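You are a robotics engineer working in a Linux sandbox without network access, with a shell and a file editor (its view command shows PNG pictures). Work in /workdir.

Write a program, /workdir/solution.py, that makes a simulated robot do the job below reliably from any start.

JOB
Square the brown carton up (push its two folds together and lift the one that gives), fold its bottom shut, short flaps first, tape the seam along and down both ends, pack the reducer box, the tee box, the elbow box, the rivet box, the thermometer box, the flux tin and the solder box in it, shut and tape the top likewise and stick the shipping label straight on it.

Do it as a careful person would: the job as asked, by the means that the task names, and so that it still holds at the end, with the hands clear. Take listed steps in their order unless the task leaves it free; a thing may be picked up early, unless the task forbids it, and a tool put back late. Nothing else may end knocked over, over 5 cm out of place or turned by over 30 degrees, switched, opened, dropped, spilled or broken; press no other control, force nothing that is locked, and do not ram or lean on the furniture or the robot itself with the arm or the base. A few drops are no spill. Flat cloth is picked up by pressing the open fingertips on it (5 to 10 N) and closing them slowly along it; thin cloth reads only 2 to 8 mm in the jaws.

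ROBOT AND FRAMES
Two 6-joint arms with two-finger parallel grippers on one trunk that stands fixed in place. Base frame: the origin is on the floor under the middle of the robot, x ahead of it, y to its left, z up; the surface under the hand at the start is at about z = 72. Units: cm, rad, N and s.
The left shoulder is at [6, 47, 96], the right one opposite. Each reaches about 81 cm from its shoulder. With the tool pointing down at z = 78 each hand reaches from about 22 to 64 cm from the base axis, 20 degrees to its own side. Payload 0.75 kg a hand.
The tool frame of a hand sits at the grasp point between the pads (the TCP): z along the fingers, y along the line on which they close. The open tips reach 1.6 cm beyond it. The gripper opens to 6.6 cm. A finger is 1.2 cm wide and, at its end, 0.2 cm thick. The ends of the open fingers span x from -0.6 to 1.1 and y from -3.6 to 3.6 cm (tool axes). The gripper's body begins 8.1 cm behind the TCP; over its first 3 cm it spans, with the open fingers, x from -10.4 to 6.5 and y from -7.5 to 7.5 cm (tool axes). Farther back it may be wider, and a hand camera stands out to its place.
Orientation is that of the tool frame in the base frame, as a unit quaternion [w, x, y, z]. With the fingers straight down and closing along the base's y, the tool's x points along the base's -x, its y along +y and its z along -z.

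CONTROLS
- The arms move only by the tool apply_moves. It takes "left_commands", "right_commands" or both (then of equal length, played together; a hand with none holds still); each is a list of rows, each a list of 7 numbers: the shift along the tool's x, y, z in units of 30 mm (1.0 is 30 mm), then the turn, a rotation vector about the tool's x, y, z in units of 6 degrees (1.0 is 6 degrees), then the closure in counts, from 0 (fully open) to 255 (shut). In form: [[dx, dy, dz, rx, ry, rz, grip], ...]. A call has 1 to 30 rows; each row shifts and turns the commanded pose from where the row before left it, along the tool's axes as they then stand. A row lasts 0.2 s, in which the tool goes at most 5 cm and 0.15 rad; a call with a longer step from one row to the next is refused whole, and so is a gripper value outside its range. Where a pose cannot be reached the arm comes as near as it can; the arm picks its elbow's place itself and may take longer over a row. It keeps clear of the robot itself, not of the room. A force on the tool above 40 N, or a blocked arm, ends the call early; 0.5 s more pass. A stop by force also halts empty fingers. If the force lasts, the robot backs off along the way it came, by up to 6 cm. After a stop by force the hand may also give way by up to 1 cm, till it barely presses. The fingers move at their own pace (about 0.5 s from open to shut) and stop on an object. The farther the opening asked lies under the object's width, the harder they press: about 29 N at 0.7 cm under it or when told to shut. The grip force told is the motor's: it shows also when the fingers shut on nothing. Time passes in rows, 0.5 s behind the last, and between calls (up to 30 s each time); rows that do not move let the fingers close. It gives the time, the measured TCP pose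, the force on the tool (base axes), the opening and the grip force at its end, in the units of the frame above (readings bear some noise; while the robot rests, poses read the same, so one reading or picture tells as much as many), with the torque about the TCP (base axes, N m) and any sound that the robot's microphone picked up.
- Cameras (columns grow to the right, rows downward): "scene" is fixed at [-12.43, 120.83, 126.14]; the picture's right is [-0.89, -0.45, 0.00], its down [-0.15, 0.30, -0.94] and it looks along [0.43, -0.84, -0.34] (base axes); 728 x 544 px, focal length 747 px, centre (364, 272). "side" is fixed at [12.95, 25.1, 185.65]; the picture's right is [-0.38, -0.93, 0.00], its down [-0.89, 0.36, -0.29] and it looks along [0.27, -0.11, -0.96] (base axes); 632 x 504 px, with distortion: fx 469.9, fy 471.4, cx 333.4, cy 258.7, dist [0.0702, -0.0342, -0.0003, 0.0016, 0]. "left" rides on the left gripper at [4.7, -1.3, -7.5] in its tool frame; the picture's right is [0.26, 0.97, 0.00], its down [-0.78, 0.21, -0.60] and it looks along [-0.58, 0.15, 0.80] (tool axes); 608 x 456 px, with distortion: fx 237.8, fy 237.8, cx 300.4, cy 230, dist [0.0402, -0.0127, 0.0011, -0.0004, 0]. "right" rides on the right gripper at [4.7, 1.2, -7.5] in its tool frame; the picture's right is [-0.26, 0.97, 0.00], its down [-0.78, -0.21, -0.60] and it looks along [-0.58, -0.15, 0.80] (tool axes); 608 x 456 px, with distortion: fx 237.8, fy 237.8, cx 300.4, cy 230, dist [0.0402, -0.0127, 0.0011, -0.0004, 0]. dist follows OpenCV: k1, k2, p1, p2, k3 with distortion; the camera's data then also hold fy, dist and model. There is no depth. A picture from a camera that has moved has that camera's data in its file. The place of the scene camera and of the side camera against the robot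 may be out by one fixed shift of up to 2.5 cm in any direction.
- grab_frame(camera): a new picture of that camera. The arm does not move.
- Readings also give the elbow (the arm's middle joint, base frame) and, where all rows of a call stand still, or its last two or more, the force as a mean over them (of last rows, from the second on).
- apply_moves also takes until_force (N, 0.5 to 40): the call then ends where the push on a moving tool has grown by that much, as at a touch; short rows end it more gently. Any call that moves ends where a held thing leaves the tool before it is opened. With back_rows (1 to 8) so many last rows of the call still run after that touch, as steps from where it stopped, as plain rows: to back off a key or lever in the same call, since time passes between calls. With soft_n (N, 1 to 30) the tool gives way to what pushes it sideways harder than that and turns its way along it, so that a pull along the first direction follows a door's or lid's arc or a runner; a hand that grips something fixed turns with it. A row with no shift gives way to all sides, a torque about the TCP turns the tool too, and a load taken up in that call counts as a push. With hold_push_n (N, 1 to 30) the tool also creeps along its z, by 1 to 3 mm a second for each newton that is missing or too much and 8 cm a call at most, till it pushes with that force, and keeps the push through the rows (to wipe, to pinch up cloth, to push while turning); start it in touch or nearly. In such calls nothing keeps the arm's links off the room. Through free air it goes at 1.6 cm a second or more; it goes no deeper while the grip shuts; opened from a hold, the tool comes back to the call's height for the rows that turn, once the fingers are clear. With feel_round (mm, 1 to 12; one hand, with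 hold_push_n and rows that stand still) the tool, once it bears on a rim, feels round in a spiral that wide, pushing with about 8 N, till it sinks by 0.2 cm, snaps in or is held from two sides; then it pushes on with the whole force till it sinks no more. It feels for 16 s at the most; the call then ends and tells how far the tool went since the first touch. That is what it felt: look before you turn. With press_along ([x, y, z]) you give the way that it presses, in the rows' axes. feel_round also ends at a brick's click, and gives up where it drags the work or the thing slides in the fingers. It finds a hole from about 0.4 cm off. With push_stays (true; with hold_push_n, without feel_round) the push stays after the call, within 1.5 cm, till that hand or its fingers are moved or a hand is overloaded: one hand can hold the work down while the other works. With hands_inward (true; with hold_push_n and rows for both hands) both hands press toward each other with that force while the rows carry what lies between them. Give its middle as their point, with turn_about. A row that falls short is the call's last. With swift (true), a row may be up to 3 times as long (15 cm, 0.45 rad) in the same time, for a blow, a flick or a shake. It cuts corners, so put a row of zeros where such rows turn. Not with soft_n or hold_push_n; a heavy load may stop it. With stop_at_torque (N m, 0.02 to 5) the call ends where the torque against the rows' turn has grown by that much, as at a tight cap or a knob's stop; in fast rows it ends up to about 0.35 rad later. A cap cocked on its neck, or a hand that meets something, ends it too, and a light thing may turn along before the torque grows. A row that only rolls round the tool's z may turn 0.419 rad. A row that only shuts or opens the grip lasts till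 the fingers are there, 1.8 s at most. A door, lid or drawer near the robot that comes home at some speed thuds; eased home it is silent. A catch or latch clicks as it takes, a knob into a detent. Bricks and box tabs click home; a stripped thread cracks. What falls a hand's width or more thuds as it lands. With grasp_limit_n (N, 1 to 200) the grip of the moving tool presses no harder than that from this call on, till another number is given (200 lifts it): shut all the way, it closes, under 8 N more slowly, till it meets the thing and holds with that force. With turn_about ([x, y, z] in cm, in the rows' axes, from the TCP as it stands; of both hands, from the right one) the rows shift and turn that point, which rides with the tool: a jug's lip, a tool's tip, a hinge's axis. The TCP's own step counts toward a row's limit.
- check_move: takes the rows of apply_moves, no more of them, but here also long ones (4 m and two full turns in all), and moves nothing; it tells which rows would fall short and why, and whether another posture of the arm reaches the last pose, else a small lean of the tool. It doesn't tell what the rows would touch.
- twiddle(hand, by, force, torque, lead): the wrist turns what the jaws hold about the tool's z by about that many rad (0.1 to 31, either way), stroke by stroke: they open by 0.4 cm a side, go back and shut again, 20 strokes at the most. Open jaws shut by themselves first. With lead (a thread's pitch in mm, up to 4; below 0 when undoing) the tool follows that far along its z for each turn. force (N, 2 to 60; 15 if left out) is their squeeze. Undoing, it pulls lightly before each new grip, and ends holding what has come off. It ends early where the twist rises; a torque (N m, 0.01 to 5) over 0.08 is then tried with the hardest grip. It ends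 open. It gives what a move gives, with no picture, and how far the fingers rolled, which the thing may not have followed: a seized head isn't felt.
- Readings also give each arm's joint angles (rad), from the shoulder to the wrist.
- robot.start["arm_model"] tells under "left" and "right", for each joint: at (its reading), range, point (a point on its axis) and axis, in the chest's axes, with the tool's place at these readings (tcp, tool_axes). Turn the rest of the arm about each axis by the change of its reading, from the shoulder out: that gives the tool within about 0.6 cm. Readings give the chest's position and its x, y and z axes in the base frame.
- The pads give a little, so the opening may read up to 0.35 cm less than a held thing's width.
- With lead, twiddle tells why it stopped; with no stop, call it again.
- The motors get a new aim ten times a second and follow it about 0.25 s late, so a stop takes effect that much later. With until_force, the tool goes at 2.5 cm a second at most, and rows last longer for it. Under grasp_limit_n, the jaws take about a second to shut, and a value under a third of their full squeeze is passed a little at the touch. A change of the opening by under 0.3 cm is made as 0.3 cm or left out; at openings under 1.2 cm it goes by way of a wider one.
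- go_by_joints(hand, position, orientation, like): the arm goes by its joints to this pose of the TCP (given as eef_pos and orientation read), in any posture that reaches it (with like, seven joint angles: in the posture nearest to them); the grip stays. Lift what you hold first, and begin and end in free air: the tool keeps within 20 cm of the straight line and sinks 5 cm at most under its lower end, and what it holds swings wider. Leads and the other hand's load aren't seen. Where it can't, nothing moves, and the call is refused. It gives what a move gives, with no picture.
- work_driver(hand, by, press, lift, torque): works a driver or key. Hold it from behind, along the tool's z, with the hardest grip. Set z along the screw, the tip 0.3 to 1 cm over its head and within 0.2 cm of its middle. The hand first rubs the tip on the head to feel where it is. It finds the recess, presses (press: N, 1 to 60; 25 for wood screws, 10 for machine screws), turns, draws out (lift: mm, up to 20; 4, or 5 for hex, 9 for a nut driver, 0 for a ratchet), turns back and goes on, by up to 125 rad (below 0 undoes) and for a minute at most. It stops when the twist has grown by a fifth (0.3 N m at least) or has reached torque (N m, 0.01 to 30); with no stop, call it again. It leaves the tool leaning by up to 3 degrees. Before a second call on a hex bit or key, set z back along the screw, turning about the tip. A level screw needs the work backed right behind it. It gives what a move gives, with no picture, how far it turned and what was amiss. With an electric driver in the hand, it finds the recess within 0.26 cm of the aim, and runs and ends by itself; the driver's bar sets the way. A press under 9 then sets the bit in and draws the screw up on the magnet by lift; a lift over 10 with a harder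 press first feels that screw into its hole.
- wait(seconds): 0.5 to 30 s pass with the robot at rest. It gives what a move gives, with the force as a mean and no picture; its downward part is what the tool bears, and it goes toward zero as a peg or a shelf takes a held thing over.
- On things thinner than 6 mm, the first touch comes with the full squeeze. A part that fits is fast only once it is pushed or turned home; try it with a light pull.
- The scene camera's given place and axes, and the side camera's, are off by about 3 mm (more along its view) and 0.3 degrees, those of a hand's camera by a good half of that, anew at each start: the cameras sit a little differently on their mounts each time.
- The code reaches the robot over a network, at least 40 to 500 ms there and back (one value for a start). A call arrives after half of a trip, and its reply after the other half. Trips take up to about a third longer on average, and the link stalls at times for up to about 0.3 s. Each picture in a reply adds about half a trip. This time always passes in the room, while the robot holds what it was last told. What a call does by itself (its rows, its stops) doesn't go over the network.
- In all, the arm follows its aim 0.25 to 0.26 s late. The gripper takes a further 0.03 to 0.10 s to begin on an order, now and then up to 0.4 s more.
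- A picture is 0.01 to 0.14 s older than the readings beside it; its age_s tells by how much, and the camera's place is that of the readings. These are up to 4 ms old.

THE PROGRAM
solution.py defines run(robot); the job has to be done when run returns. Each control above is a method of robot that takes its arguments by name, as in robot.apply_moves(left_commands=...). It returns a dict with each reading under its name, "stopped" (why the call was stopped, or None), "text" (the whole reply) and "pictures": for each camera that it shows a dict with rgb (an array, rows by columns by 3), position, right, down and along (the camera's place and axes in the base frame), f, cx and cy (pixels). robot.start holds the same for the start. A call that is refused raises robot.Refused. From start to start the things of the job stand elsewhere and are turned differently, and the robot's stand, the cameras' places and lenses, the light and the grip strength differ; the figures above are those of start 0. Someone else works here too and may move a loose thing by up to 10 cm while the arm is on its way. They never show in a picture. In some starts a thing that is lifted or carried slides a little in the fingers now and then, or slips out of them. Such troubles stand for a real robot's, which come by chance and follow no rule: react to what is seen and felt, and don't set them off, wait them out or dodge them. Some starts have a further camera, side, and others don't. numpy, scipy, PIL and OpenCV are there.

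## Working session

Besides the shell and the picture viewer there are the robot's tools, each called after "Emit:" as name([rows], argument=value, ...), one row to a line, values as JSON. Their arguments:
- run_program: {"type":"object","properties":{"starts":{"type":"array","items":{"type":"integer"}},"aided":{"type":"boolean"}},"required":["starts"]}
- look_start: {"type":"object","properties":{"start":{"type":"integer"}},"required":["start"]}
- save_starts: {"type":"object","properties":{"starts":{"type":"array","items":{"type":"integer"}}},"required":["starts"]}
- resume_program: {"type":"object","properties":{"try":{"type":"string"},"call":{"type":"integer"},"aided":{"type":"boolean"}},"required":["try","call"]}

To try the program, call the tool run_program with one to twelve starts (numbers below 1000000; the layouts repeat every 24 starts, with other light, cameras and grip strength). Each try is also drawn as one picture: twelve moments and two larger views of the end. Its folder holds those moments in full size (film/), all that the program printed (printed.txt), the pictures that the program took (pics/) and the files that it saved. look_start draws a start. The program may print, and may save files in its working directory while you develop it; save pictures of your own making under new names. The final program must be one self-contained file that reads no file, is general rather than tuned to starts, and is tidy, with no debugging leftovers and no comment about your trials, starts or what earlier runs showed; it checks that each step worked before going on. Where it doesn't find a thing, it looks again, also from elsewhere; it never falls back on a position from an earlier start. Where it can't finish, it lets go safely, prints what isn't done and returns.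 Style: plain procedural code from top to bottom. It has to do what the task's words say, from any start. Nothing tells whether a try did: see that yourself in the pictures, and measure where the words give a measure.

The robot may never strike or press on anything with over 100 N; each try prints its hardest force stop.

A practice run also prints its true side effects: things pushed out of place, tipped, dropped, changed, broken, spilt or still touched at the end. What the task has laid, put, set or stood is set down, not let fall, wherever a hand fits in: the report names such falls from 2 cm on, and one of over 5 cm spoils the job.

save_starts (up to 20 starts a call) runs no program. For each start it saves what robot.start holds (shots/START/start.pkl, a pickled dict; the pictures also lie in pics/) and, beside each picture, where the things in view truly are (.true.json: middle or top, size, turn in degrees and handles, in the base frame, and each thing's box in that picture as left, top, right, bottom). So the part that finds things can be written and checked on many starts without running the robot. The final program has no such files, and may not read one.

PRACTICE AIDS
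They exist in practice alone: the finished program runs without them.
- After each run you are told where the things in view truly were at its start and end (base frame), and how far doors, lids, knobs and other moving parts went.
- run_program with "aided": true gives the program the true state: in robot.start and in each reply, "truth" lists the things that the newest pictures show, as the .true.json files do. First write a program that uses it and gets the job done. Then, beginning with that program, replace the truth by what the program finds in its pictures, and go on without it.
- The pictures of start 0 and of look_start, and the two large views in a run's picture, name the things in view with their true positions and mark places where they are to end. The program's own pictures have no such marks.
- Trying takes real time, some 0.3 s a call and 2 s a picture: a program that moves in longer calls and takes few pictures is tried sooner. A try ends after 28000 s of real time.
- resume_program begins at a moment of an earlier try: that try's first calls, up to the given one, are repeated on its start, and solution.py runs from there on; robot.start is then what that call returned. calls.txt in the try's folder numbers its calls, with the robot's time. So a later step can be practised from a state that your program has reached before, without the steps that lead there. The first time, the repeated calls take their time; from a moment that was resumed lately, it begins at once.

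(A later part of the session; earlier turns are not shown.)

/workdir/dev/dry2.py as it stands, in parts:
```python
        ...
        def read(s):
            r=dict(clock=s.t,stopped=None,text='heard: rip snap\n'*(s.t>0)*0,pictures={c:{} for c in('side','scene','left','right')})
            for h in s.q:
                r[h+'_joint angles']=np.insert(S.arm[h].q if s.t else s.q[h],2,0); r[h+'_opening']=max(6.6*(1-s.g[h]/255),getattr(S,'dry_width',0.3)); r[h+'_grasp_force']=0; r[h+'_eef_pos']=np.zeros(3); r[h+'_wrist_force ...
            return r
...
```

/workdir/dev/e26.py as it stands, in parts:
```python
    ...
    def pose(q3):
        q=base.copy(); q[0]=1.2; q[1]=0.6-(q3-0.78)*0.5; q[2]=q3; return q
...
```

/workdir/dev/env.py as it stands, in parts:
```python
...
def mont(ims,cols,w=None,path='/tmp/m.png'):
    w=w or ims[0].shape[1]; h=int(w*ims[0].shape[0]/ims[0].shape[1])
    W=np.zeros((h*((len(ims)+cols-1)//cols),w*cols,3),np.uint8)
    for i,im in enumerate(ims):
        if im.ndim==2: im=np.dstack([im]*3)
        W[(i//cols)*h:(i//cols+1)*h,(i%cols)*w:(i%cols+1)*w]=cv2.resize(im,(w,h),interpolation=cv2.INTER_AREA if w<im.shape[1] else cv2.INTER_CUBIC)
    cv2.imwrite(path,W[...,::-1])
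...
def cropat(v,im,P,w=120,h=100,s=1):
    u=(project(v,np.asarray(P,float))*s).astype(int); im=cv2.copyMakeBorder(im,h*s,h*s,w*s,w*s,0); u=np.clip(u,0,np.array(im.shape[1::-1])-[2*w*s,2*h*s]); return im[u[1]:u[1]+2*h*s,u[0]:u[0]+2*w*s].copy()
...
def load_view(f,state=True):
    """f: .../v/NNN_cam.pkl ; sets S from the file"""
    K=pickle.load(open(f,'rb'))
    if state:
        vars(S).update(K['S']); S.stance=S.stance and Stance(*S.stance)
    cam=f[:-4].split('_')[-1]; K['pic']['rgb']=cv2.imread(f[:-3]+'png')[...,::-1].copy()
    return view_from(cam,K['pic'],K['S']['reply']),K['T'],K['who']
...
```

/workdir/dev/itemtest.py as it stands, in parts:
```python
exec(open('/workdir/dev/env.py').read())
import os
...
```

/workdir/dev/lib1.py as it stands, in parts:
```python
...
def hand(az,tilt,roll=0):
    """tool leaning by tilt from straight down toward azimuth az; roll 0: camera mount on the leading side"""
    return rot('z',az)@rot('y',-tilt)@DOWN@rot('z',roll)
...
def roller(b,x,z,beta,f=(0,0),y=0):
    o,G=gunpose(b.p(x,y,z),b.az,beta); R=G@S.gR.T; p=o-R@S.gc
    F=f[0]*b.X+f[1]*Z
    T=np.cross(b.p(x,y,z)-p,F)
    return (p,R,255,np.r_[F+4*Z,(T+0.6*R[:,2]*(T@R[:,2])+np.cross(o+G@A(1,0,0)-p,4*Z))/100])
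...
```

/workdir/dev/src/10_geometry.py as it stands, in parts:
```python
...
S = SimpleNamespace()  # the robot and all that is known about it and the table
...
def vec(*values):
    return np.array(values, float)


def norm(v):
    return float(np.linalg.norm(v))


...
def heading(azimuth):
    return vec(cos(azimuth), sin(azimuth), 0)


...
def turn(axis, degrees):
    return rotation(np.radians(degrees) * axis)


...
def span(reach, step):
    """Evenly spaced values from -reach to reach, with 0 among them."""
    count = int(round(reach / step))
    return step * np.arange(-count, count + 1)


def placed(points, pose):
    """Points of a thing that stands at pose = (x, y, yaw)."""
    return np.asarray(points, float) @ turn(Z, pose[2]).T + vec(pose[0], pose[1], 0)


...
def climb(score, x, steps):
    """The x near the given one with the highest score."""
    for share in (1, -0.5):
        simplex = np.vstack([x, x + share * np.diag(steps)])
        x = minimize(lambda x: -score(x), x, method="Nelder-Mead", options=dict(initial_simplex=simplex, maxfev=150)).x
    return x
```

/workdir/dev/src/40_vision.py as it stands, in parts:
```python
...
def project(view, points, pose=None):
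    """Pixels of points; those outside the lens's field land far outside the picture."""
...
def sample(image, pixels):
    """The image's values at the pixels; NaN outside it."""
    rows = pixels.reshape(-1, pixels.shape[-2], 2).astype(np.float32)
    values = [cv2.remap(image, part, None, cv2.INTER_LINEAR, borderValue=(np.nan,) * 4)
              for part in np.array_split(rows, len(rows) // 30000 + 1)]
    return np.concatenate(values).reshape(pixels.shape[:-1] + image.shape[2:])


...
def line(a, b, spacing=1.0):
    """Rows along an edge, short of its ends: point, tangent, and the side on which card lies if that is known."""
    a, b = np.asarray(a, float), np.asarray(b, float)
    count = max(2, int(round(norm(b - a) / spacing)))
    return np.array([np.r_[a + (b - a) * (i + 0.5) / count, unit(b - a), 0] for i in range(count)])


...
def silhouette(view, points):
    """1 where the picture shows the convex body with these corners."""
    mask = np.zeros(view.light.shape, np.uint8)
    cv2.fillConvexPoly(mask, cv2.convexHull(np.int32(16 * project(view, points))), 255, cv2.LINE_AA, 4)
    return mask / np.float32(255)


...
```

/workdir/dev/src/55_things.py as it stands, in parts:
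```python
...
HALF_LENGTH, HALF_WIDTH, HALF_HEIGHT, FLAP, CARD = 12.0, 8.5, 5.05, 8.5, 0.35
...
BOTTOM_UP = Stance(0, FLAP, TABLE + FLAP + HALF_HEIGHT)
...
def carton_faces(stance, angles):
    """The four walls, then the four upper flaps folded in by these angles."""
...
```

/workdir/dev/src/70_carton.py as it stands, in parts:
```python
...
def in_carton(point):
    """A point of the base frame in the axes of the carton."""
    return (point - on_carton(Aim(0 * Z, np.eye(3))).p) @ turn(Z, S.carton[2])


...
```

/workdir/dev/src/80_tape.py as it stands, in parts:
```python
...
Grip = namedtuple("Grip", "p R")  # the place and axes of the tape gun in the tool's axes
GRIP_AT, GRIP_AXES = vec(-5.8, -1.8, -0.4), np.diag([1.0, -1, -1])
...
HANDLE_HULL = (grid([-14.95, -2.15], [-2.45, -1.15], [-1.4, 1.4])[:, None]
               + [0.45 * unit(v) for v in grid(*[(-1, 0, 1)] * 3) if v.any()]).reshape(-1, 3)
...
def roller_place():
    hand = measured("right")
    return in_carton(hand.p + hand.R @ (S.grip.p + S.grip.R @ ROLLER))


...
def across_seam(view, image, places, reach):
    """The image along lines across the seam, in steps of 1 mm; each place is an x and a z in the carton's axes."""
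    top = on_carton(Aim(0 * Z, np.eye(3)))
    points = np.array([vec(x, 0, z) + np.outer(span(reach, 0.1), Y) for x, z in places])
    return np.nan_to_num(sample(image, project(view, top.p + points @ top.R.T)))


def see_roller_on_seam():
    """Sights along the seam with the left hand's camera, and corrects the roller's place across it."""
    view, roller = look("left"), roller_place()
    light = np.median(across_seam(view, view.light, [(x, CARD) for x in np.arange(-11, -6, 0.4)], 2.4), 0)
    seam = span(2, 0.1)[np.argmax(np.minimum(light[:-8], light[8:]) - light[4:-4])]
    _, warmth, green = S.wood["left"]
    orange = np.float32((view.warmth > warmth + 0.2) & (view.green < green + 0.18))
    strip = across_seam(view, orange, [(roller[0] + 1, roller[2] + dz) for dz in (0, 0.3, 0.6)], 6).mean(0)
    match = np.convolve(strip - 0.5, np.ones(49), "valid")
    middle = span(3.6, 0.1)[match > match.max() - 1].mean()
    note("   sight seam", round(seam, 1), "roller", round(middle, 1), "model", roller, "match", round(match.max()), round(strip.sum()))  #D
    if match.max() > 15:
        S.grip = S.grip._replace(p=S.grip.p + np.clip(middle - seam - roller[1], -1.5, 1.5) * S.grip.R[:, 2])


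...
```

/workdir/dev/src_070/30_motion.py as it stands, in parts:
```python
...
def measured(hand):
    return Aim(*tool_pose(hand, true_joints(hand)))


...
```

```bash
cd /workdir/dev; cat > /tmp/t1.py <<'E'
exec(open('/workdir/dev/env.py').read())
ims=[]
for f in sorted(glob.glob('/workdir/runs/0[67]*/v/*_left.pkl')):
    K=pickle.load(open(f,'rb'))
    if not K['who'].startswith('see_roller'): continue
    v,T,who=load_view(f); S.grip=Grip(*S.grip); roller=roller_place()
    light = np.median(across_seam(v, v.light, [(x, CARD) for x in np.arange(-11, -6, 0.4)], 2.4), 0)
    seam = span(2, 0.1)[np.argmax(np.minimum(light[:-8], light[8:]) - light[4:-4])]
    pl=[(roller[0]+1,z) for z in np.arange(7,0.3,-0.1)]+[(x,CARD) for x in np.arange(-12,-5,0.1)]
    rgb=across_seam(v,v.picture['rgb'].astype(np.float32),pl,7).astype(np.uint8)
    w=across_seam(v,v.warmth,pl,7)
    print(f[14:],roller,'seam',round(seam,1),S.wood['left'],'cam',in_carton(v.t))
    i=int((7-roller[2])*10); rgb[i,::4]=255,0,255; rgb[::4,70]=0,0,255
    ims+= [rgb,np.uint8(np.clip(w/2.2,0,1)*255)]
mont(ims,6,290)
E
python3 /tmp/t1.py
```

```text
070_start15/v/122_left.pkl [-14.59   0.57   1.96] seam 0.0 [5.18 0.38 0.01] cam [15.77  1.88  6.91]
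070_start15/v/130_left.pkl [-11.64   0.34   2.  ] seam 0.0 [5.18 0.38 0.01] cam [15.8   1.88  6.93]
070_start15/v/333_left.pkl [-14.86  -0.09   2.8 ] seam 0.3 [5.18 0.38 0.01] cam [15.69  1.14  6.56]
070_start15/v/341_left.pkl [-11.52   0.38   2.15] seam 0.3 [5.18 0.38 0.01] cam [15.73  1.12  6.56]
071_start16/v/183_left.pkl [-14.79  -0.43   1.47] seam -0.3 [5.16 0.45 0.01] cam [15.66  1.56  6.71]
071_start16/v/194_left.pkl [-11.54   0.36   1.99] seam 1.0 [5.16 0.45 0.01] cam [15.67  1.53  6.68]
```

View /tmp/m.png

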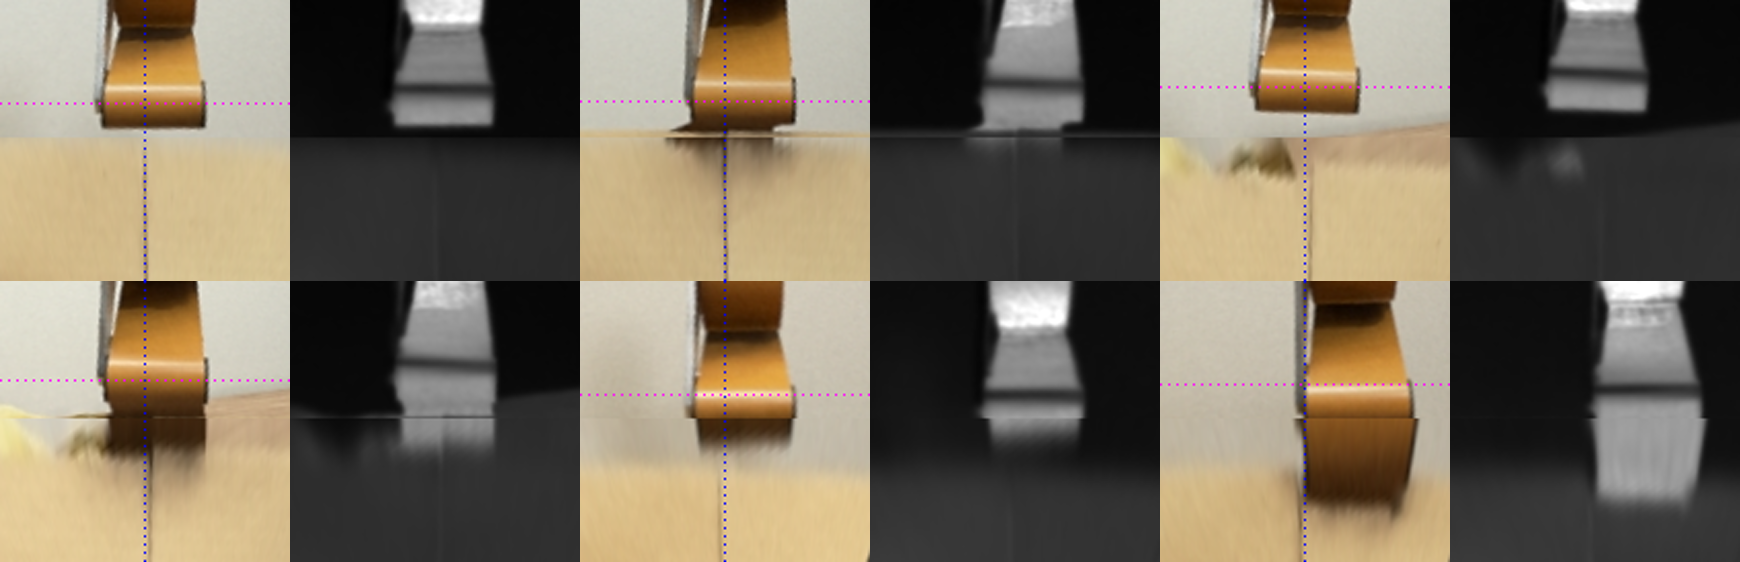

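```bash
cd /workdir; grep -h -A1 "GRIP" runs/0[67]*/log.txt | grep -v "^--" | cut -c1-150; grep "roller\|heard" runs/070_start15/log.txt | cut -c1-150 | head -64
```

```text
[121] GRIP true centre [5.7 -1.7 -0.2] pivot -1 seen centre [5.6 -1.6 -0.3] x [2.4 2.3 -0.3 0.4]
TRUE roller [-14.6 -0.1 1.7] model [-14.6 0.6 2 ]
[128] GRIP true centre [5.7 -1.9 -0.1] pivot -2 seen centre [5.7 -1.8 0.3] x [-0.6 0 -0.1 0.7]
TRUE roller [-11.7 -0.8 1.5] model [-11.8 -1.2 1.7]
[152] GRIP true centre [6 -1.5 0.1] pivot -3 seen centre [5.9 -1.7 1.1] x [-3.8 1.3 0 1.1]
TRUE roller [-20 -0.4 6.4] model [-20.6 -1.7 6.5]
[332] GRIP true centre [5.5 -1.8 -0.1] pivot -2 seen centre [5.5 -1.6 0 ] x [0.7 1.9 -0.3 0.5]
TRUE roller [-14.7 -0.7 2.9] model [-14.9 -0.1 2.8]
[339] GRIP true centre [5.7 -2 0 ] pivot -3 seen centre [5.7 -1.8 0.2] x [-1.2 0.3 -0.2 0.5]
TRUE roller [-11.3 -0.8 1.7] model [-11.4 -0.5 1.6]
[366] GRIP true centre [6.1 -1.5 0.2] pivot -4 seen centre [6 -1.7 1.6] x [-6.5 1.2 0.2 1.3]
TRUE roller [-20.1 -0.3 6.7] model [-21.1 -2.1 6.5]
[182] GRIP true centre [6.3 -1.9 -0.5] pivot 0 seen centre [5.9 -1.6 0.7] x [2.1 2.4 0.1 1.3]
TRUE roller [-15 0.8 0.9] model [-14.8 -0.4 1.5]
[192] GRIP true centre [6.6 -2.5 -0.4] pivot -3 seen centre [5.9 -2.2 1.6] x [-5.7 -4.4 0.2 1.4]
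TRUE roller [-13.1 0.8 0.4] model [-13.7 -2.4 1.1]
[223] GRIP true centre [7.4 -1.6 0.6] pivot -10 seen centre [6.7 -1.7 3 ] x [-15.7 1.2 1 1.8]
TRUE roller [12.4 0.1 6.2] model [-18.8 -3.5 6.5]
roller (-15.5, 2.5, 100) [-15.3 0.1 1.4] lead [-0.2 -0.1 0.9]
TRUE roller [-14.6 -0.1 1.7] model [-14.6 0.6 2 ]
sight seam 0.0 roller 0.4 model [-14.6 0.6 2 ] match 9 33
roller (-15.5, -3, 100) [-15.4 0.1 -2.4] lead [-0.2 -0.2 0.4]
[124 259] start_tape:1691 r p[56.3 -8.1 105.6] d[-0.3 0.6 -1.2] a2 F[12 1 -8] o2.18 heard: rip
roller (-13.5, -3, 100, 7) [-12.3 -0.2 -3.5] lead [-0.2 0 0.9]
roller (-13.5, -1.5, 100, 7) [-12.1 -0.3 -1.6] lead [-0.2 0.2 0.9]
[126 262] start_tape:1695 r p[56 -8.1 109.1] d[-0.4 1 -1.2] a3 F[5 -1 -10] o2.21 heard: rip
roller (-13.5, 0, 100, 7) [-12 -0.1 -0 ] lead [-0.2 0.3 0.9]
roller (-12.6, 1.9, 92, 2) [-11 0.2 2 ] lead [-0.2 0.2 0.9]
TRUE roller [-11.7 -0.8 1.5] model [-11.8 -1.2 1.7]
roller (-11.8, 2.3, 87) [-11.6 0.3 2 ] lead [-0.3 -0.1 1.1]
sight seam 0.0 roller 0.8 model [-11.6 0.3 2 ] match 24 49
roller (-11.8, 2.3, 87) [-11.8 0 3.1] lead [-0.3 -0.1 0.5]
[132 270] run_tape:1731 r p[50.8 -4.6 112.3] d[0.1 0.1 -0.2] a0 F[3 0 14] o2.17 heard: rip
roller (-11.3, 1.35, 85, 1, -13) [-11.7 -0.1 1.6] lead [-0.3 -0 0.5]
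[133 272] run_tape:1733 r p[46.8 -2.3 112.2] d[-0.2 0.2 -0.3] a1 F[4 2 8] o2.17 heard: rip
roller (-7, 1.35, 85, 2, -13) [-6.9 0.2 1.6] lead [-0.3 -0.1 0.5]
[134 274] run_tape:1733 r p[43.4 -0 112.2] d[-0.4 0.2 -0.3] a1 F[3 1 8] o2.17 heard: rip
roller (-3, 1.35, 85, 2, -13) [-2.8 0.1 1.6] lead [-0.5 -0.3 0.5]
[136 281] run_tape:1736 r p[38.4 3.4 112.3] d[-0.6 0.3 -0.2] a2 F[2 1 7] o2.17 heard: rip
roller (3, 1.35, 85, 2, -13) [3.7 -0 1.7] lead [-1 -0.2 0.5]
[137 283] run_tape:1736 r p[33.6 6.6 112.2] d[-0.4 0.3 -0.2] a2 F[-0 -4 9] o2.17 heard: rip
roller (9.5, 1.35, 85, 2, -13) [9.7 -0.1 1.7] lead [-1.2 -0.1 0.5]
[140 292] finish_tape:1710 r p[26.6 11 111.7] d[-0.2 0 -0.1] a3 F[2 -3 9] o2.18 heard: rip
roller (11.3, 1.35, 65, 2, -12) [11.1 0.2 1.5] lead [-1.2 -0.3 0.5]
roller (13.8, -0.8, 34, 0, -2) [14.7 0.2 -1.9] lead [0 -0.4 0.5]
roller (13.5, -1.5, 30, -6, -1) [13.3 -0.5 -2 ] lead [0 -0 0.8]
[144 302] press_tape_on:1680 r p[16.2 18.2 101.2] d[0.9 -0.1 -1 ] a1 F[-4 10 -6] o2.27 heard: rip
roller (13.5, -2, 30, -8) [12.5 -0.2 -2 ] lead [0 0.2 0.8]
[145 304] finish_tape:1718 r p[17.2 17.3 101.4] d[0.8 -0 -1.3] a2 F[-3 12 -8] o2.28 heard: rip
roller (13.5, -3, 36, -6) [12.3 -0 -3 ] lead [0 0.2 0.8]
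roller (13.5, -3, 44, -6) [12.1 -0.1 -3.1] lead [0 0.2 0.8]
[147 308] finish_tape:1718 r p[20.8 14.8 104.8] d[0.6 -0.1 -1.4] a3 F[-2 12 -8] o2.29 heard: snap
roller (13.5, -3, 52, -6) [12.1 0.1 -3 ] lead [0 0.1 0.8]
roller (16, 5, 85) [16.2 0.3 4.7] lead [0 -0.2 0.8]
TRUE roller [-20 -0.4 6.4] model [-20.6 -1.7 6.5]
roller (-15.5, 2.5, 100) [-15.4 0.2 2.2] lead [-0.1 -0.1 0.2]
TRUE roller [-14.7 -0.7 2.9] model [-14.9 -0.1 2.8]
sight seam 0.3 roller 0.1 model [-14.9 -0.1 2.8] match 6 31
roller (-15.5, -3, 100) [-15.5 -0.1 -2.9] lead [-0.1 -0.1 0.2]
[335 698] start_tape:1691 r p[56 -7.9 97.3] d[-0.5 0.6 -1.1] a1 F[10 -1 -8] o2.20 heard: rip
roller (-13.5, -3, 100, 7) [-12.4 -0.1 -3.8] lead [-0.1 0 0.8]
[336 700] start_tape:1694 r p[55.8 -7.9 99.2] d[-0.5 0.8 -1.3] a2 F[6 -2 -9] o2.22 heard: rip
roller (-13.5, -1.5, 100, 7) [-12.1 0.1 -1.8] lead [-0.1 -0 1 ]
[337 702] start_tape:1695 r p[56 -7.7 101 ] d[-0.4 0.9 -1.2] a2 F[5 -1 -9] o2.22 heard: rip
roller (-13.5, 0, 100, 7) [-12.2 -0.2 0 ] lead [-0.1 0.1 1 ]
roller (-12.6, 1.9, 92, 2) [-10.9 0.2 2 ] lead [-0.1 -0 1 ]
TRUE roller [-11.3 -0.8 1.7] model [-11.4 -0.5 1.6]
roller (-11.8, 2.3, 87) [-11.5 0.4 2.1] lead [-0.3 -0.3 1.1]
sight seam 0.3 roller 0.5 model [-11.5 0.4 2.1] match 22 47
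roller (-11.8, 2.3, 87) [-11.8 0 2.5] lead [-0.3 -0.4 0.9]
[343 710] run_tape:1731 r p[50.3 -4.5 103.8] d[-0.2 0.1 -1 ] a1 F[1 2 9] o2.17 heard: rip
roller (-11.3, 1.35, 85, 1, -13) [-11.4 0 1.2] lead [-0.3 -0.4 0.9]
[344 712] run_tape:1733 r p[46.6 -2 103.8] d[-0.4 0.3 -1 ] a1 F[4 2 2] o2.17 heard: rip
roller (-7, 1.35, 85, 2, -13) [-6.6 0 1.3] lead [-0.6 -0.4 0.9]
[345 714] run_tape:1733 r p[43.6 -0.2 103.7] d[-0.2 0 -1 ] a1 F[4 2 4] o2.17 heard: rip
roller (-3, 1.35, 85, 2, -13) [-3.1 0.1 1.2] lead [-0.5 -0.5 0.9]
[347 720] run_tape:1736 r p[38.2 3.3 103.8] d[-0.6 0.1 -1 ] a2 F[3 2 4] o2.17 heard: rip
roller (3, 1.35, 85, 2, -13) [3.6 0.2 1.3] lead [-0.9 -0.6 0.9]
[348 722] run_tape:1736 r p[33.3 6.9 103.8] d[-0.5 0.3 -1 ] a2 F[-0 -4 6] o2.17 heard: rip
roller (9.5, 1.35, 85, 2, -13) [9.7 -0.2 1.3] lead [-1.1 -0.5 0.9]
[351 731] finish_tape:1710 r p[26.4 11 103.3] d[-0.1 -0.2 -0.8] a4 F[1 -4 6] o2.17 heard: rip
roller (11.3, 1.35, 65, 2, -12) [11.4 0.2 1.2] lead [-1.1 -0.6 0.9]
```

```bash
cd /workdir/dev; cat > /tmp/t2.py <<'E'
exec(open('/workdir/dev/env.py').read())
ims=[]
for f in sorted(glob.glob('/workdir/runs/0[67]*/v/*_right.pkl')):
    K=pickle.load(open(f,'rb'))
    if not K['who'].startswith('see_grip'): continue
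    view,T,who=load_view(f); hand=measured('right')
    red = np.clip((-0.04 - view.green) / 0.1, 0, 1) * (view.light > 3) - 0.5
    def grip(x):
        R = turn(Y, x[0]) @ turn(Z, x[1]) @ GRIP_AXES
        return Grip(vec(x[2], 0, x[3]) - R @ GRIP_AT, R)
    def handle(x): return silhouette(view, hand.p + (grip(x).p + HANDLE_HULL @ grip(x).R.T) @ hand.R.T)
    t=T['red tape gun']; d=(vec(*t['centre'])-t['handles'][0])@hand.R; h=(vec(*t['handles'][0])-hand.p)@hand.R
    out=[]
    for sg in (1,0.05):
        x = climb(lambda x: (handle(x) * red).sum() - 20 * norm(x / vec(20, 2, 1, sg)) ** 2, np.zeros(4), vec(-6, 2, 0.6, 0.6*sg)); out+=[x,round(float(np.average(red,weights=handle(x))),2)]
    print(f[14:],'d',d,'piv %.1f tw %.1f'%(-np.degrees(np.arctan2(d[2],d[0])),np.degrees(np.arctan2(d[1],d[0]))),'handle',h,*out)
    im=view.picture['rgb'].copy(); e=cv2.Canny(np.uint8(handle(x)*255),50,100)>0; im[e]=0,255,0
    ims+=[im[60:450,180:440],np.uint8((red+.5)*255)[60:450,180:440]]
mont(ims,9,200)
E
python3 /tmp/t2.py
```

```text
070_start15/v/121_right.pkl d [ 9.37 -1.56  0.17] piv -1.0 tw -9.4 handle [-3.71 -0.13 -0.42] [ 2.37  2.33 -0.26  0.37] 0.37 [ 3.68  2.73 -0.22  0.07] 0.34
070_start15/v/128_right.pkl d [ 9.33 -1.88  0.31] piv -1.9 tw -11.4 handle [-3.62 -0.03 -0.41] [-0.56  0.   -0.15  0.69] 0.4 [ 2.91  2.14 -0.15  0.06] 0.34
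070_start15/v/152_right.pkl d [ 9.34 -1.49  0.57] piv -3.5 tw -9.1 handle [-3.39 -0.04 -0.5 ] [-3.76  1.31  0.03  1.12] 0.44 [1.83 3.64 0.05 0.1 ] 0.33
070_start15/v/332_right.pkl d [ 9.35 -1.65  0.39] piv -2.4 tw -10.0 handle [-3.84 -0.14 -0.51] [ 0.67  1.85 -0.33  0.5 ] 0.39 [ 3.06  3.14 -0.34  0.05] 0.35
070_start15/v/339_right.pkl d [ 9.3  -1.9   0.55] piv -3.4 tw -11.6 handle [-3.62 -0.1  -0.53] [-1.23  0.28 -0.16  0.52] 0.39 [ 0.86  2.31 -0.13  0.09] 0.35
070_start15/v/366_right.pkl d [ 9.34 -1.41  0.72] piv -4.4 tw -8.6 handle [-3.26 -0.08 -0.55] [-6.53  1.2   0.15  1.33] 0.44 [1.06 5.05 0.28 0.12] 0.32
071_start16/v/182_right.pkl d [ 9.47 -1.59 -0.  ] piv 0.0 tw -9.5 handle [-3.2  -0.35 -0.54] [2.1  2.36 0.09 1.3 ] 0.45 [9.85 5.9  0.08 0.04] 0.33
071_start16/v/192_right.pkl d [ 9.22 -2.25  0.42] piv -2.6 tw -13.7 handle [-2.66 -0.2  -0.78] [-5.74 -4.45  0.23  1.43] 0.46 [ 2.55 -0.05  0.34  0.13] 0.31
071_start16/v/223_right.pkl d [ 9.28 -1.14  1.57] piv -9.6 tw -7.0 handle [-1.87 -0.49 -0.93] [-15.7    1.15   0.99   1.78] 0.46 [10.28  7.44  1.15  0.08] 0.33
```

View /tmp/m.png

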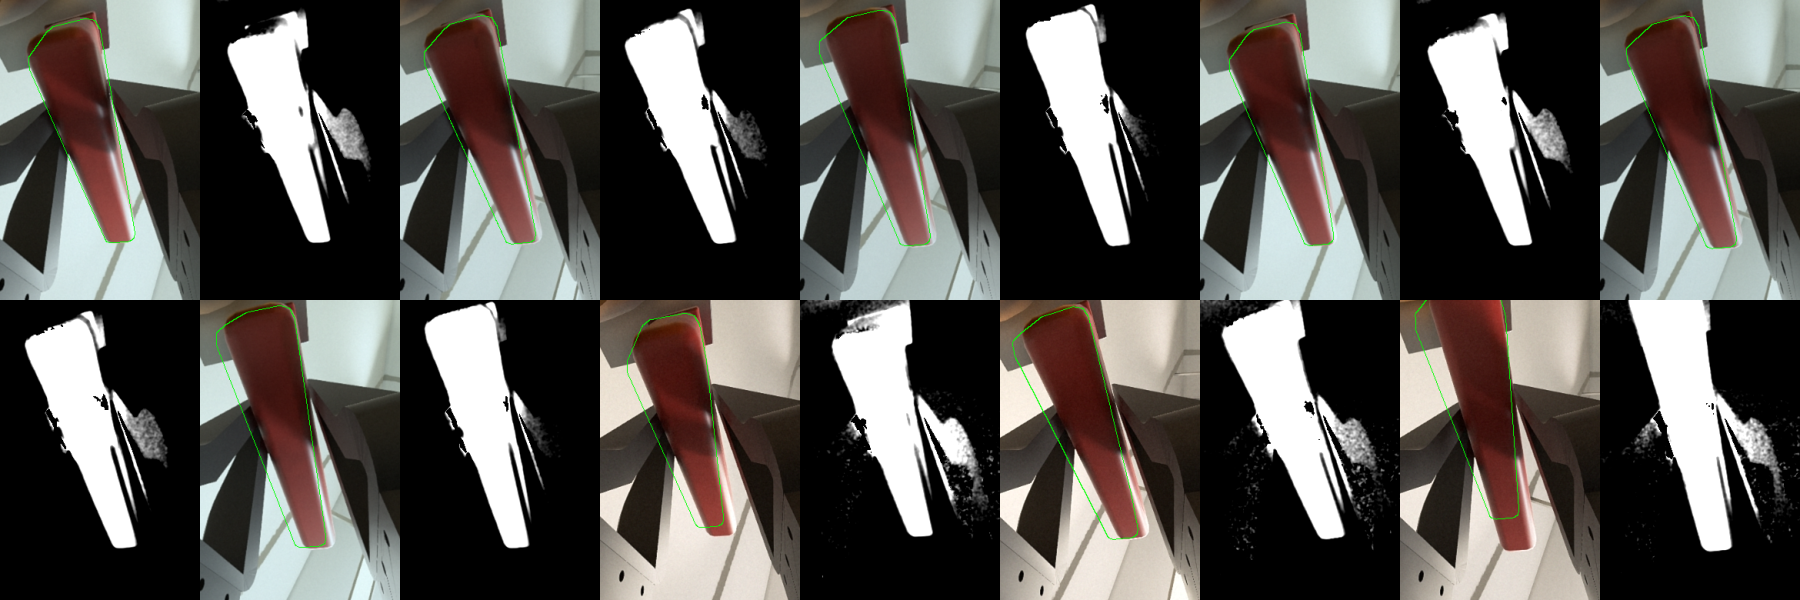

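```bash
cd /workdir; grep -h "SEEN fold_first\|SEEN fold_near\|SEEN fold_short_flaps:15[4]" runs/071_start{8,2,23}/log.txt | cut -c1-190; sed -n 45,75p dev/src/55_*.py
```

```text
[77] SEEN fold_short_flaps:1547 [39.5 -0.6 94.8] [90 60 0 0] 0.54 moved [0.4 0.4 2.6] err [0.6 0.4 -1.2] z 85.6 left b=95 left wall=88 right b=60
[89] SEEN fold_first_flaps:1581 [36.3 -2.1 100.5] [85 85 22 0] 0.72 moved [-3.2 -1.5 5.7] err [0.7 0.5 -0.5] z 85.6 back b=20 left b=77 right b=88
[96] SEEN fold_first_flaps:1577 [36.3 -2.1 100.5] [84 90 64 0] 0.68 moved [0 0 0] err [0.7 0.5 -0.5] z 85.6 left wall=88 right b=88
[103] SEEN fold_near_flap:1608 [39.5 0.8 148 ] [85 85 34 0] 0.59 moved [0.5 -0.2 -2 ] err [0.6 0.2 0 ] z 85.6 back b=20 left b=77 right b=88
[111] SEEN fold_near_flap:1620 [37.5 3.1 155 ] [85 85 26 0] 0.79 moved [-2 2.4 7 ] err [0.5 0.3 -1 ] z 85.6 back b=23 left b=79 left wall=88 right b=88
[118] SEEN fold_near_flap:1602 [37.6 3.2 155.8] [85 85 26 0] 0.76 moved [0.1 0.1 0.8] err [0.6 0.4 -0.2] z 85.6 back b=23 left b=79
[125] SEEN fold_near_flap:1608 [39.4 0.7 150.8] [85 85 26 0] 0.59 moved [0.4 -0.3 0.8] err [0.6 0.4 0.8] z 85.85 back b=23 left b=78 right b=88
[133] SEEN fold_near_flap:1620 [36.9 6.6 164.9] [85 85 26 0] 0.75 moved [-2.4 5.9 14.1] err [0.6 0.5 -0.1] z 85.6 back b=22 left b=78 left wall=88 right b=88
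[140] SEEN fold_near_flap:1602 [36.8 6.5 164.7] [85 85 26 0] 0.75 moved [-0.1 -0.2 -0.2] err [0.5 0.4 -0.3] z 85.6 back b=22 left b=78
[152] SEEN fold_near_flap:1602 [37.8 9.2 174.5] [85 85 26 0] 0.80 moved [0.9 2.6 9 ] err [0.5 0.6 -0.5] z 85.6 back b=21 left b=78
[100] SEEN fold_short_flaps:1547 [39.4 0.9 92.3] [90 60 0 0] 0.63 moved [0.2 -0.3 1 ] err [0.5 -0.4 -1.7] z 85.6 left b=90 left wall=88 right b=60
[112] SEEN fold_first_flaps:1581 [35.3 1.1 94.7] [85 85 36 0] 0.62 moved [-4.1 0.2 2.5] err [0.2 -0.3 -0.3] z 85.45 back b=18 left b=76 left wall=88 right b=88
[119] SEEN fold_near_flap:1608 [39.1 3 146 ] [85 85 66 0] 0.53 moved [0.1 0 -4 ] err [0.3 -0.3 -2 ] z 85.65 back b=18 left b=76 right b=88
[127] SEEN fold_near_flap:1620 [37.9 9.1 153.3] [85 85 52 2] 0.69 moved [-1.2 6.1 7.3] err [0.2 -0.3 -0.7] z 85.6 back b=19 left b=76 left wall=88 right b=88
[134] SEEN fold_near_flap:1602 [38 9 153.3] [85 85 52 2] 0.68 moved [0 -0.1 0 ] err [0.2 -0.4 -0.7] z 85.6 back b=19 left b=76 left wall=88
[146] SEEN fold_near_flap:1602 [39.6 12.1 162.5] [85 85 54 2] 0.69 moved [1.6 3.1 9.6] err [0.2 -0.4 -0.5] z 85.6 back b=19 back t=5 left b=76 left wall=88
[158] SEEN fold_near_flap:1602 [39.6 12.1 162.9] [85 85 54 2] 0.66 moved [0 0 0.8] err [0.2 -0.4 -0.1] z 85.6 back b=19 back t=5 left b=76 left wall=88
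[96] SEEN fold_short_flaps:1547 [38.9 1.2 89.4] [90 46 0 0] 0.64 moved [-0.4 -0.2 -2 ] err [0.5 -0.3 -0.6] z 85.6 left b=96 left wall=88 right b=46
[108] SEEN fold_first_flaps:1581 [37.6 1.3 91.8] [85 85 58 0] 0.76 moved [-1.2 0.1 2.4] err [0.4 -0.2 -0.2] z 85.6 back b=32 left b=82 left wall=88 right b=89
[115] SEEN fold_near_flap:1608 [39.1 3.1 148.2] [85 85 30 0] 0.67 moved [0.1 0.1 -1.8] err [0.2 -0.2 -0.8] z 85.65 back b=30 left b=82 right b=88
[123] SEEN fold_near_flap:1620 [40.3 5.8 150.9] [85 85 64 2] 0.72 moved [1.1 2.6 2.7] err [0.2 -0.2 -1.1] z 85.6 back b=28 left b=81 left wall=88 right b=88
[130] SEEN fold_near_flap:1602 [40.3 5.8 151.3] [85 85 30 2] 0.73 moved [0 0 0.4] err [0.2 -0.2 -0.7] z 85.6 back b=28 left b=81 left wall=88
[137] SEEN fold_near_flap:1608 [39.1 2.9 149 ] [85 85 60 1] 0.64 moved [0.1 -0.1 -1 ] err [0.2 -0.2 -1 ] z 85.7 back b=28 left b=81 right b=88
[145] SEEN fold_near_flap:1620 [38.1 7.3 164.3] [85 85 60 0] 0.71 moved [-1 4.4 15.3] err [0.2 -0.1 -0.7] z 85.6 back b=26 left b=80 left wall=88 right b=88
[152] SEEN fold_near_flap:1602 [38.1 7.3 164.3] [85 85 58 0] 0.70 moved [0 0 0] err [0.2 -0.1 -0.7] z 85.6 back b=26 left b=80 left wall=88
[164] SEEN fold_near_flap:1602 [38.9 9.4 170.9] [85 85 28 0] 0.74 moved [0.9 2.2 6.6] err [0.2 -0.1 -0.1] z 85.6 back b=26 back t=6 left b=80 left wall=88
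    return parts


def fit_carton(views, stance, pose, flaps, reach=3.0):
    """The carton's pose, its flaps' angles and the share of its edges seen.

    Each flap is given by its angle, or by the least and the greatest that it may have.
    """
    choices = [np.arange(f[0], f[1] + 1, 4.0) if np.ndim(f) else [f] for f in flaps]
    angles = [np.mean(f) for f in flaps]
    for reach, swing, step in ((reach, 3 + 2 * reach, 0.4 + reach / 30), (1, 3, 0.25), (0.3, 1.2, 0.1)):
        pose, chosen, share = search(views, lambda eye: carton_parts(stance, angles, choices, eye), pose, reach, swing, step)
        angles = [choice[k] for choice, k in zip(choices, chosen[1:])]
        if step < 0.5:
            choices = [a + span(4, 2) if len(choice) > 1 else choice for a, choice in zip(angles, choices)]
    return pose, angles, share


# Colours as light, warmth and green, measured from those of the table or of the boards.
FROM_WOOD = [("blue", -0.1, -0.87, 0.1), ("green", -0.15, -0.42, 0.28), ("yellow", -0.03, 0.4, 0.23),
             ("red", -0.05, 0.15, -0.2), ("red", -0.45, 0.55, -0.45), ("white", 0.33, -0.38, 0.02),
             ("orange", -0.15, 0.5, 0.02), ("brown", 0, 0, 0.02), ("brown", -0.45, 0.05, 0.02)]
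FROM_BOARD = [("black", -0.05, 0.02, -0.06), ("black", -0.35, 0.02, -0.06), ("black", -0.8, 0, -0.05),
              ("board", 0.05, 0, 0), ("board", -0.25, 0, 0.01)]
ITEMS = {"reducer box": ("blue", 7.2, 4.6, 4.0), "tee box": ("green", 7.0, 4.4, 3.2),
         "elbow box": ("yellow", 6.6, 4.2, 2.8), "rivet box": ("red", 5.2, 3.6, 2.6),
         "thermometer box": ("white", 7.4, 4.4, 3.0), "flux tin": ("orange", 4.4, 4.4, 2.8),
         "solder box": ("black", 4.8, 4.4, 3.6)}


def coloured(view, colour):
```

```bash
cd /workdir/dev; cat > /tmp/t3.py <<'E'
exec(open('/workdir/dev/env.py').read())
ims=[]
for r,n in (('071_start8',96),('071_start2',112),('071_start23',108),('071_start23',130),('071_start16',149),('071_start16',164)):
    v,T,who=load_view(f'/workdir/runs/{r}/v/{n:03d}_side.pkl')
    im=cv2.resize(v.picture['rgb'],None,fx=4,fy=4,interpolation=cv2.INTER_CUBIC)
    ims.append(cropat(v,im,vec(*S.carton[:2],88),85,70,4))
mont(ims,3,560)
E
python3 /tmp/t3.py
```

```text
(no output)
```

View /tmp/m.png

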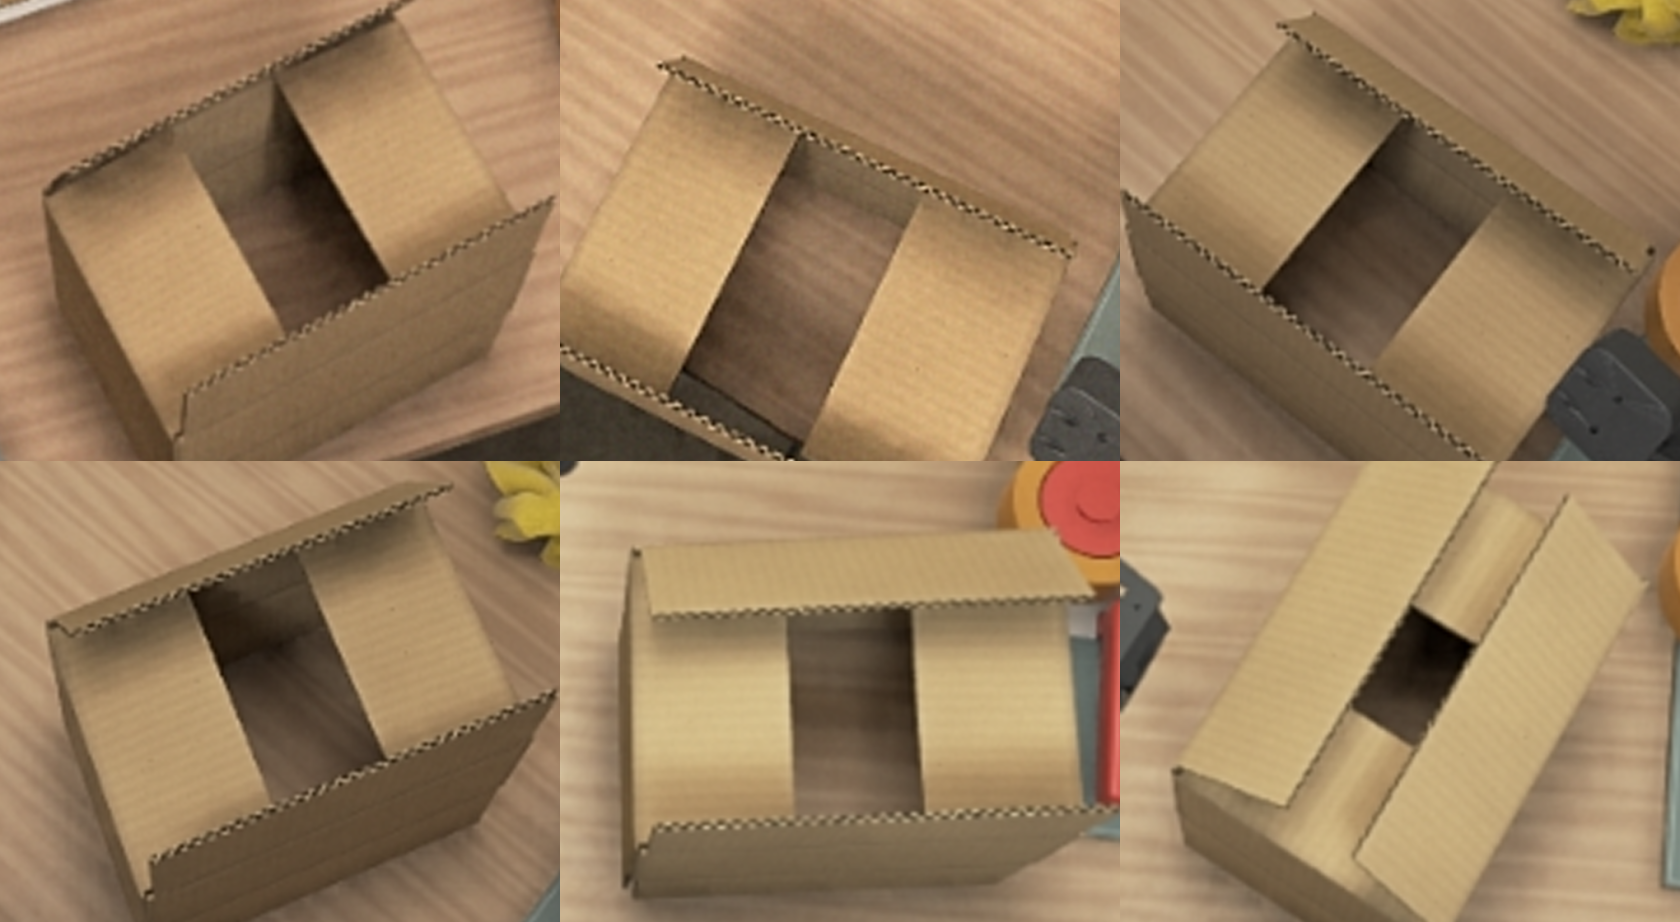

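```bash
cd /workdir/dev; cat > /tmp/t4.py <<'E'
exec(open('/workdir/dev/env.py').read())
def grain(view):
    light=np.log(view.picture['rgb'].astype(np.float32).mean(2)+4)
    return cv2.GaussianBlur(np.abs(light-cv2.GaussianBlur(light,(0,0),1.2)),(0,0),0.9)
rows=[]
for f in sorted(glob.glob('/workdir/runs/07[01]*/v/*_side.pkl')):
    K=pickle.load(open(f,'rb')); T=K['T']; st=K['S']['stance']
    if not st or st[0] or not K['who'].startswith(('fold','turn_for','take_gun','seam_is','run_tape','spread')): continue
    view,T,who=load_view(f); end='bottom' if S.stance==BOTTOM_UP else 'top'
    names=[k for k in T if end in k and 'flap' in k and ('back' in k or 'front' in k)]
    if 'brown carton' not in T or 'back wall' not in T: continue
    c=(vec(*T['brown carton']['centre'])+T['back wall']['centre'])/2; pose=vec(c[0]+0.4,c[1]-0.3,T['brown carton']['yaw']%180-0.7)
    G=grain(view); A=np.arange(-16,75,2.); s=f'{f[14:-9]} {who[:12]}'
    for k in names:
        w='brown carton' if 'front' in k else 'back wall'
        i=3 if (vec(*T[w]['centre'])-c)@heading(pose[2]+90)>0 else 2
        if T[k]['now']>80: continue
        sc=[]
        for a in A:
            o,u,v=carton_faces(S.stance,[a]*4)[4+i]
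            sc.append(np.nanpercentile(sample(G,project(view,placed(line(o+v,o+u+v,0.5)[:,:3],pose))),35))
        sc=np.array(sc); b=A[sc.argmax()]; far=np.abs(A-b)>12
        rows.append((i,T[k]['now'],b,sc.max()/sc[far].max()))
        if abs(b-T[k]['now'])>7 or rows[-1][3]<1.3: print(s,i,round(T[k]['now']),b,round(rows[-1][3],2))
R=np.array(rows); print(len(R),np.percentile(np.abs(R[:,1]-R[:,2]),[50,80,90,95]))
E
python3 /tmp/t4.py
```

```text
070_start8/v/068 fold_short_f 2 0 24.0 1.69
070_start8/v/072 fold_short_f 2 0 24.0 1.18
070_start8/v/074 fold_short_f 3 0 -16.0 1.03
070_start8/v/074 fold_short_f 2 0 24.0 2.34
81 [2.6 4.2 5.8 6.1]
```

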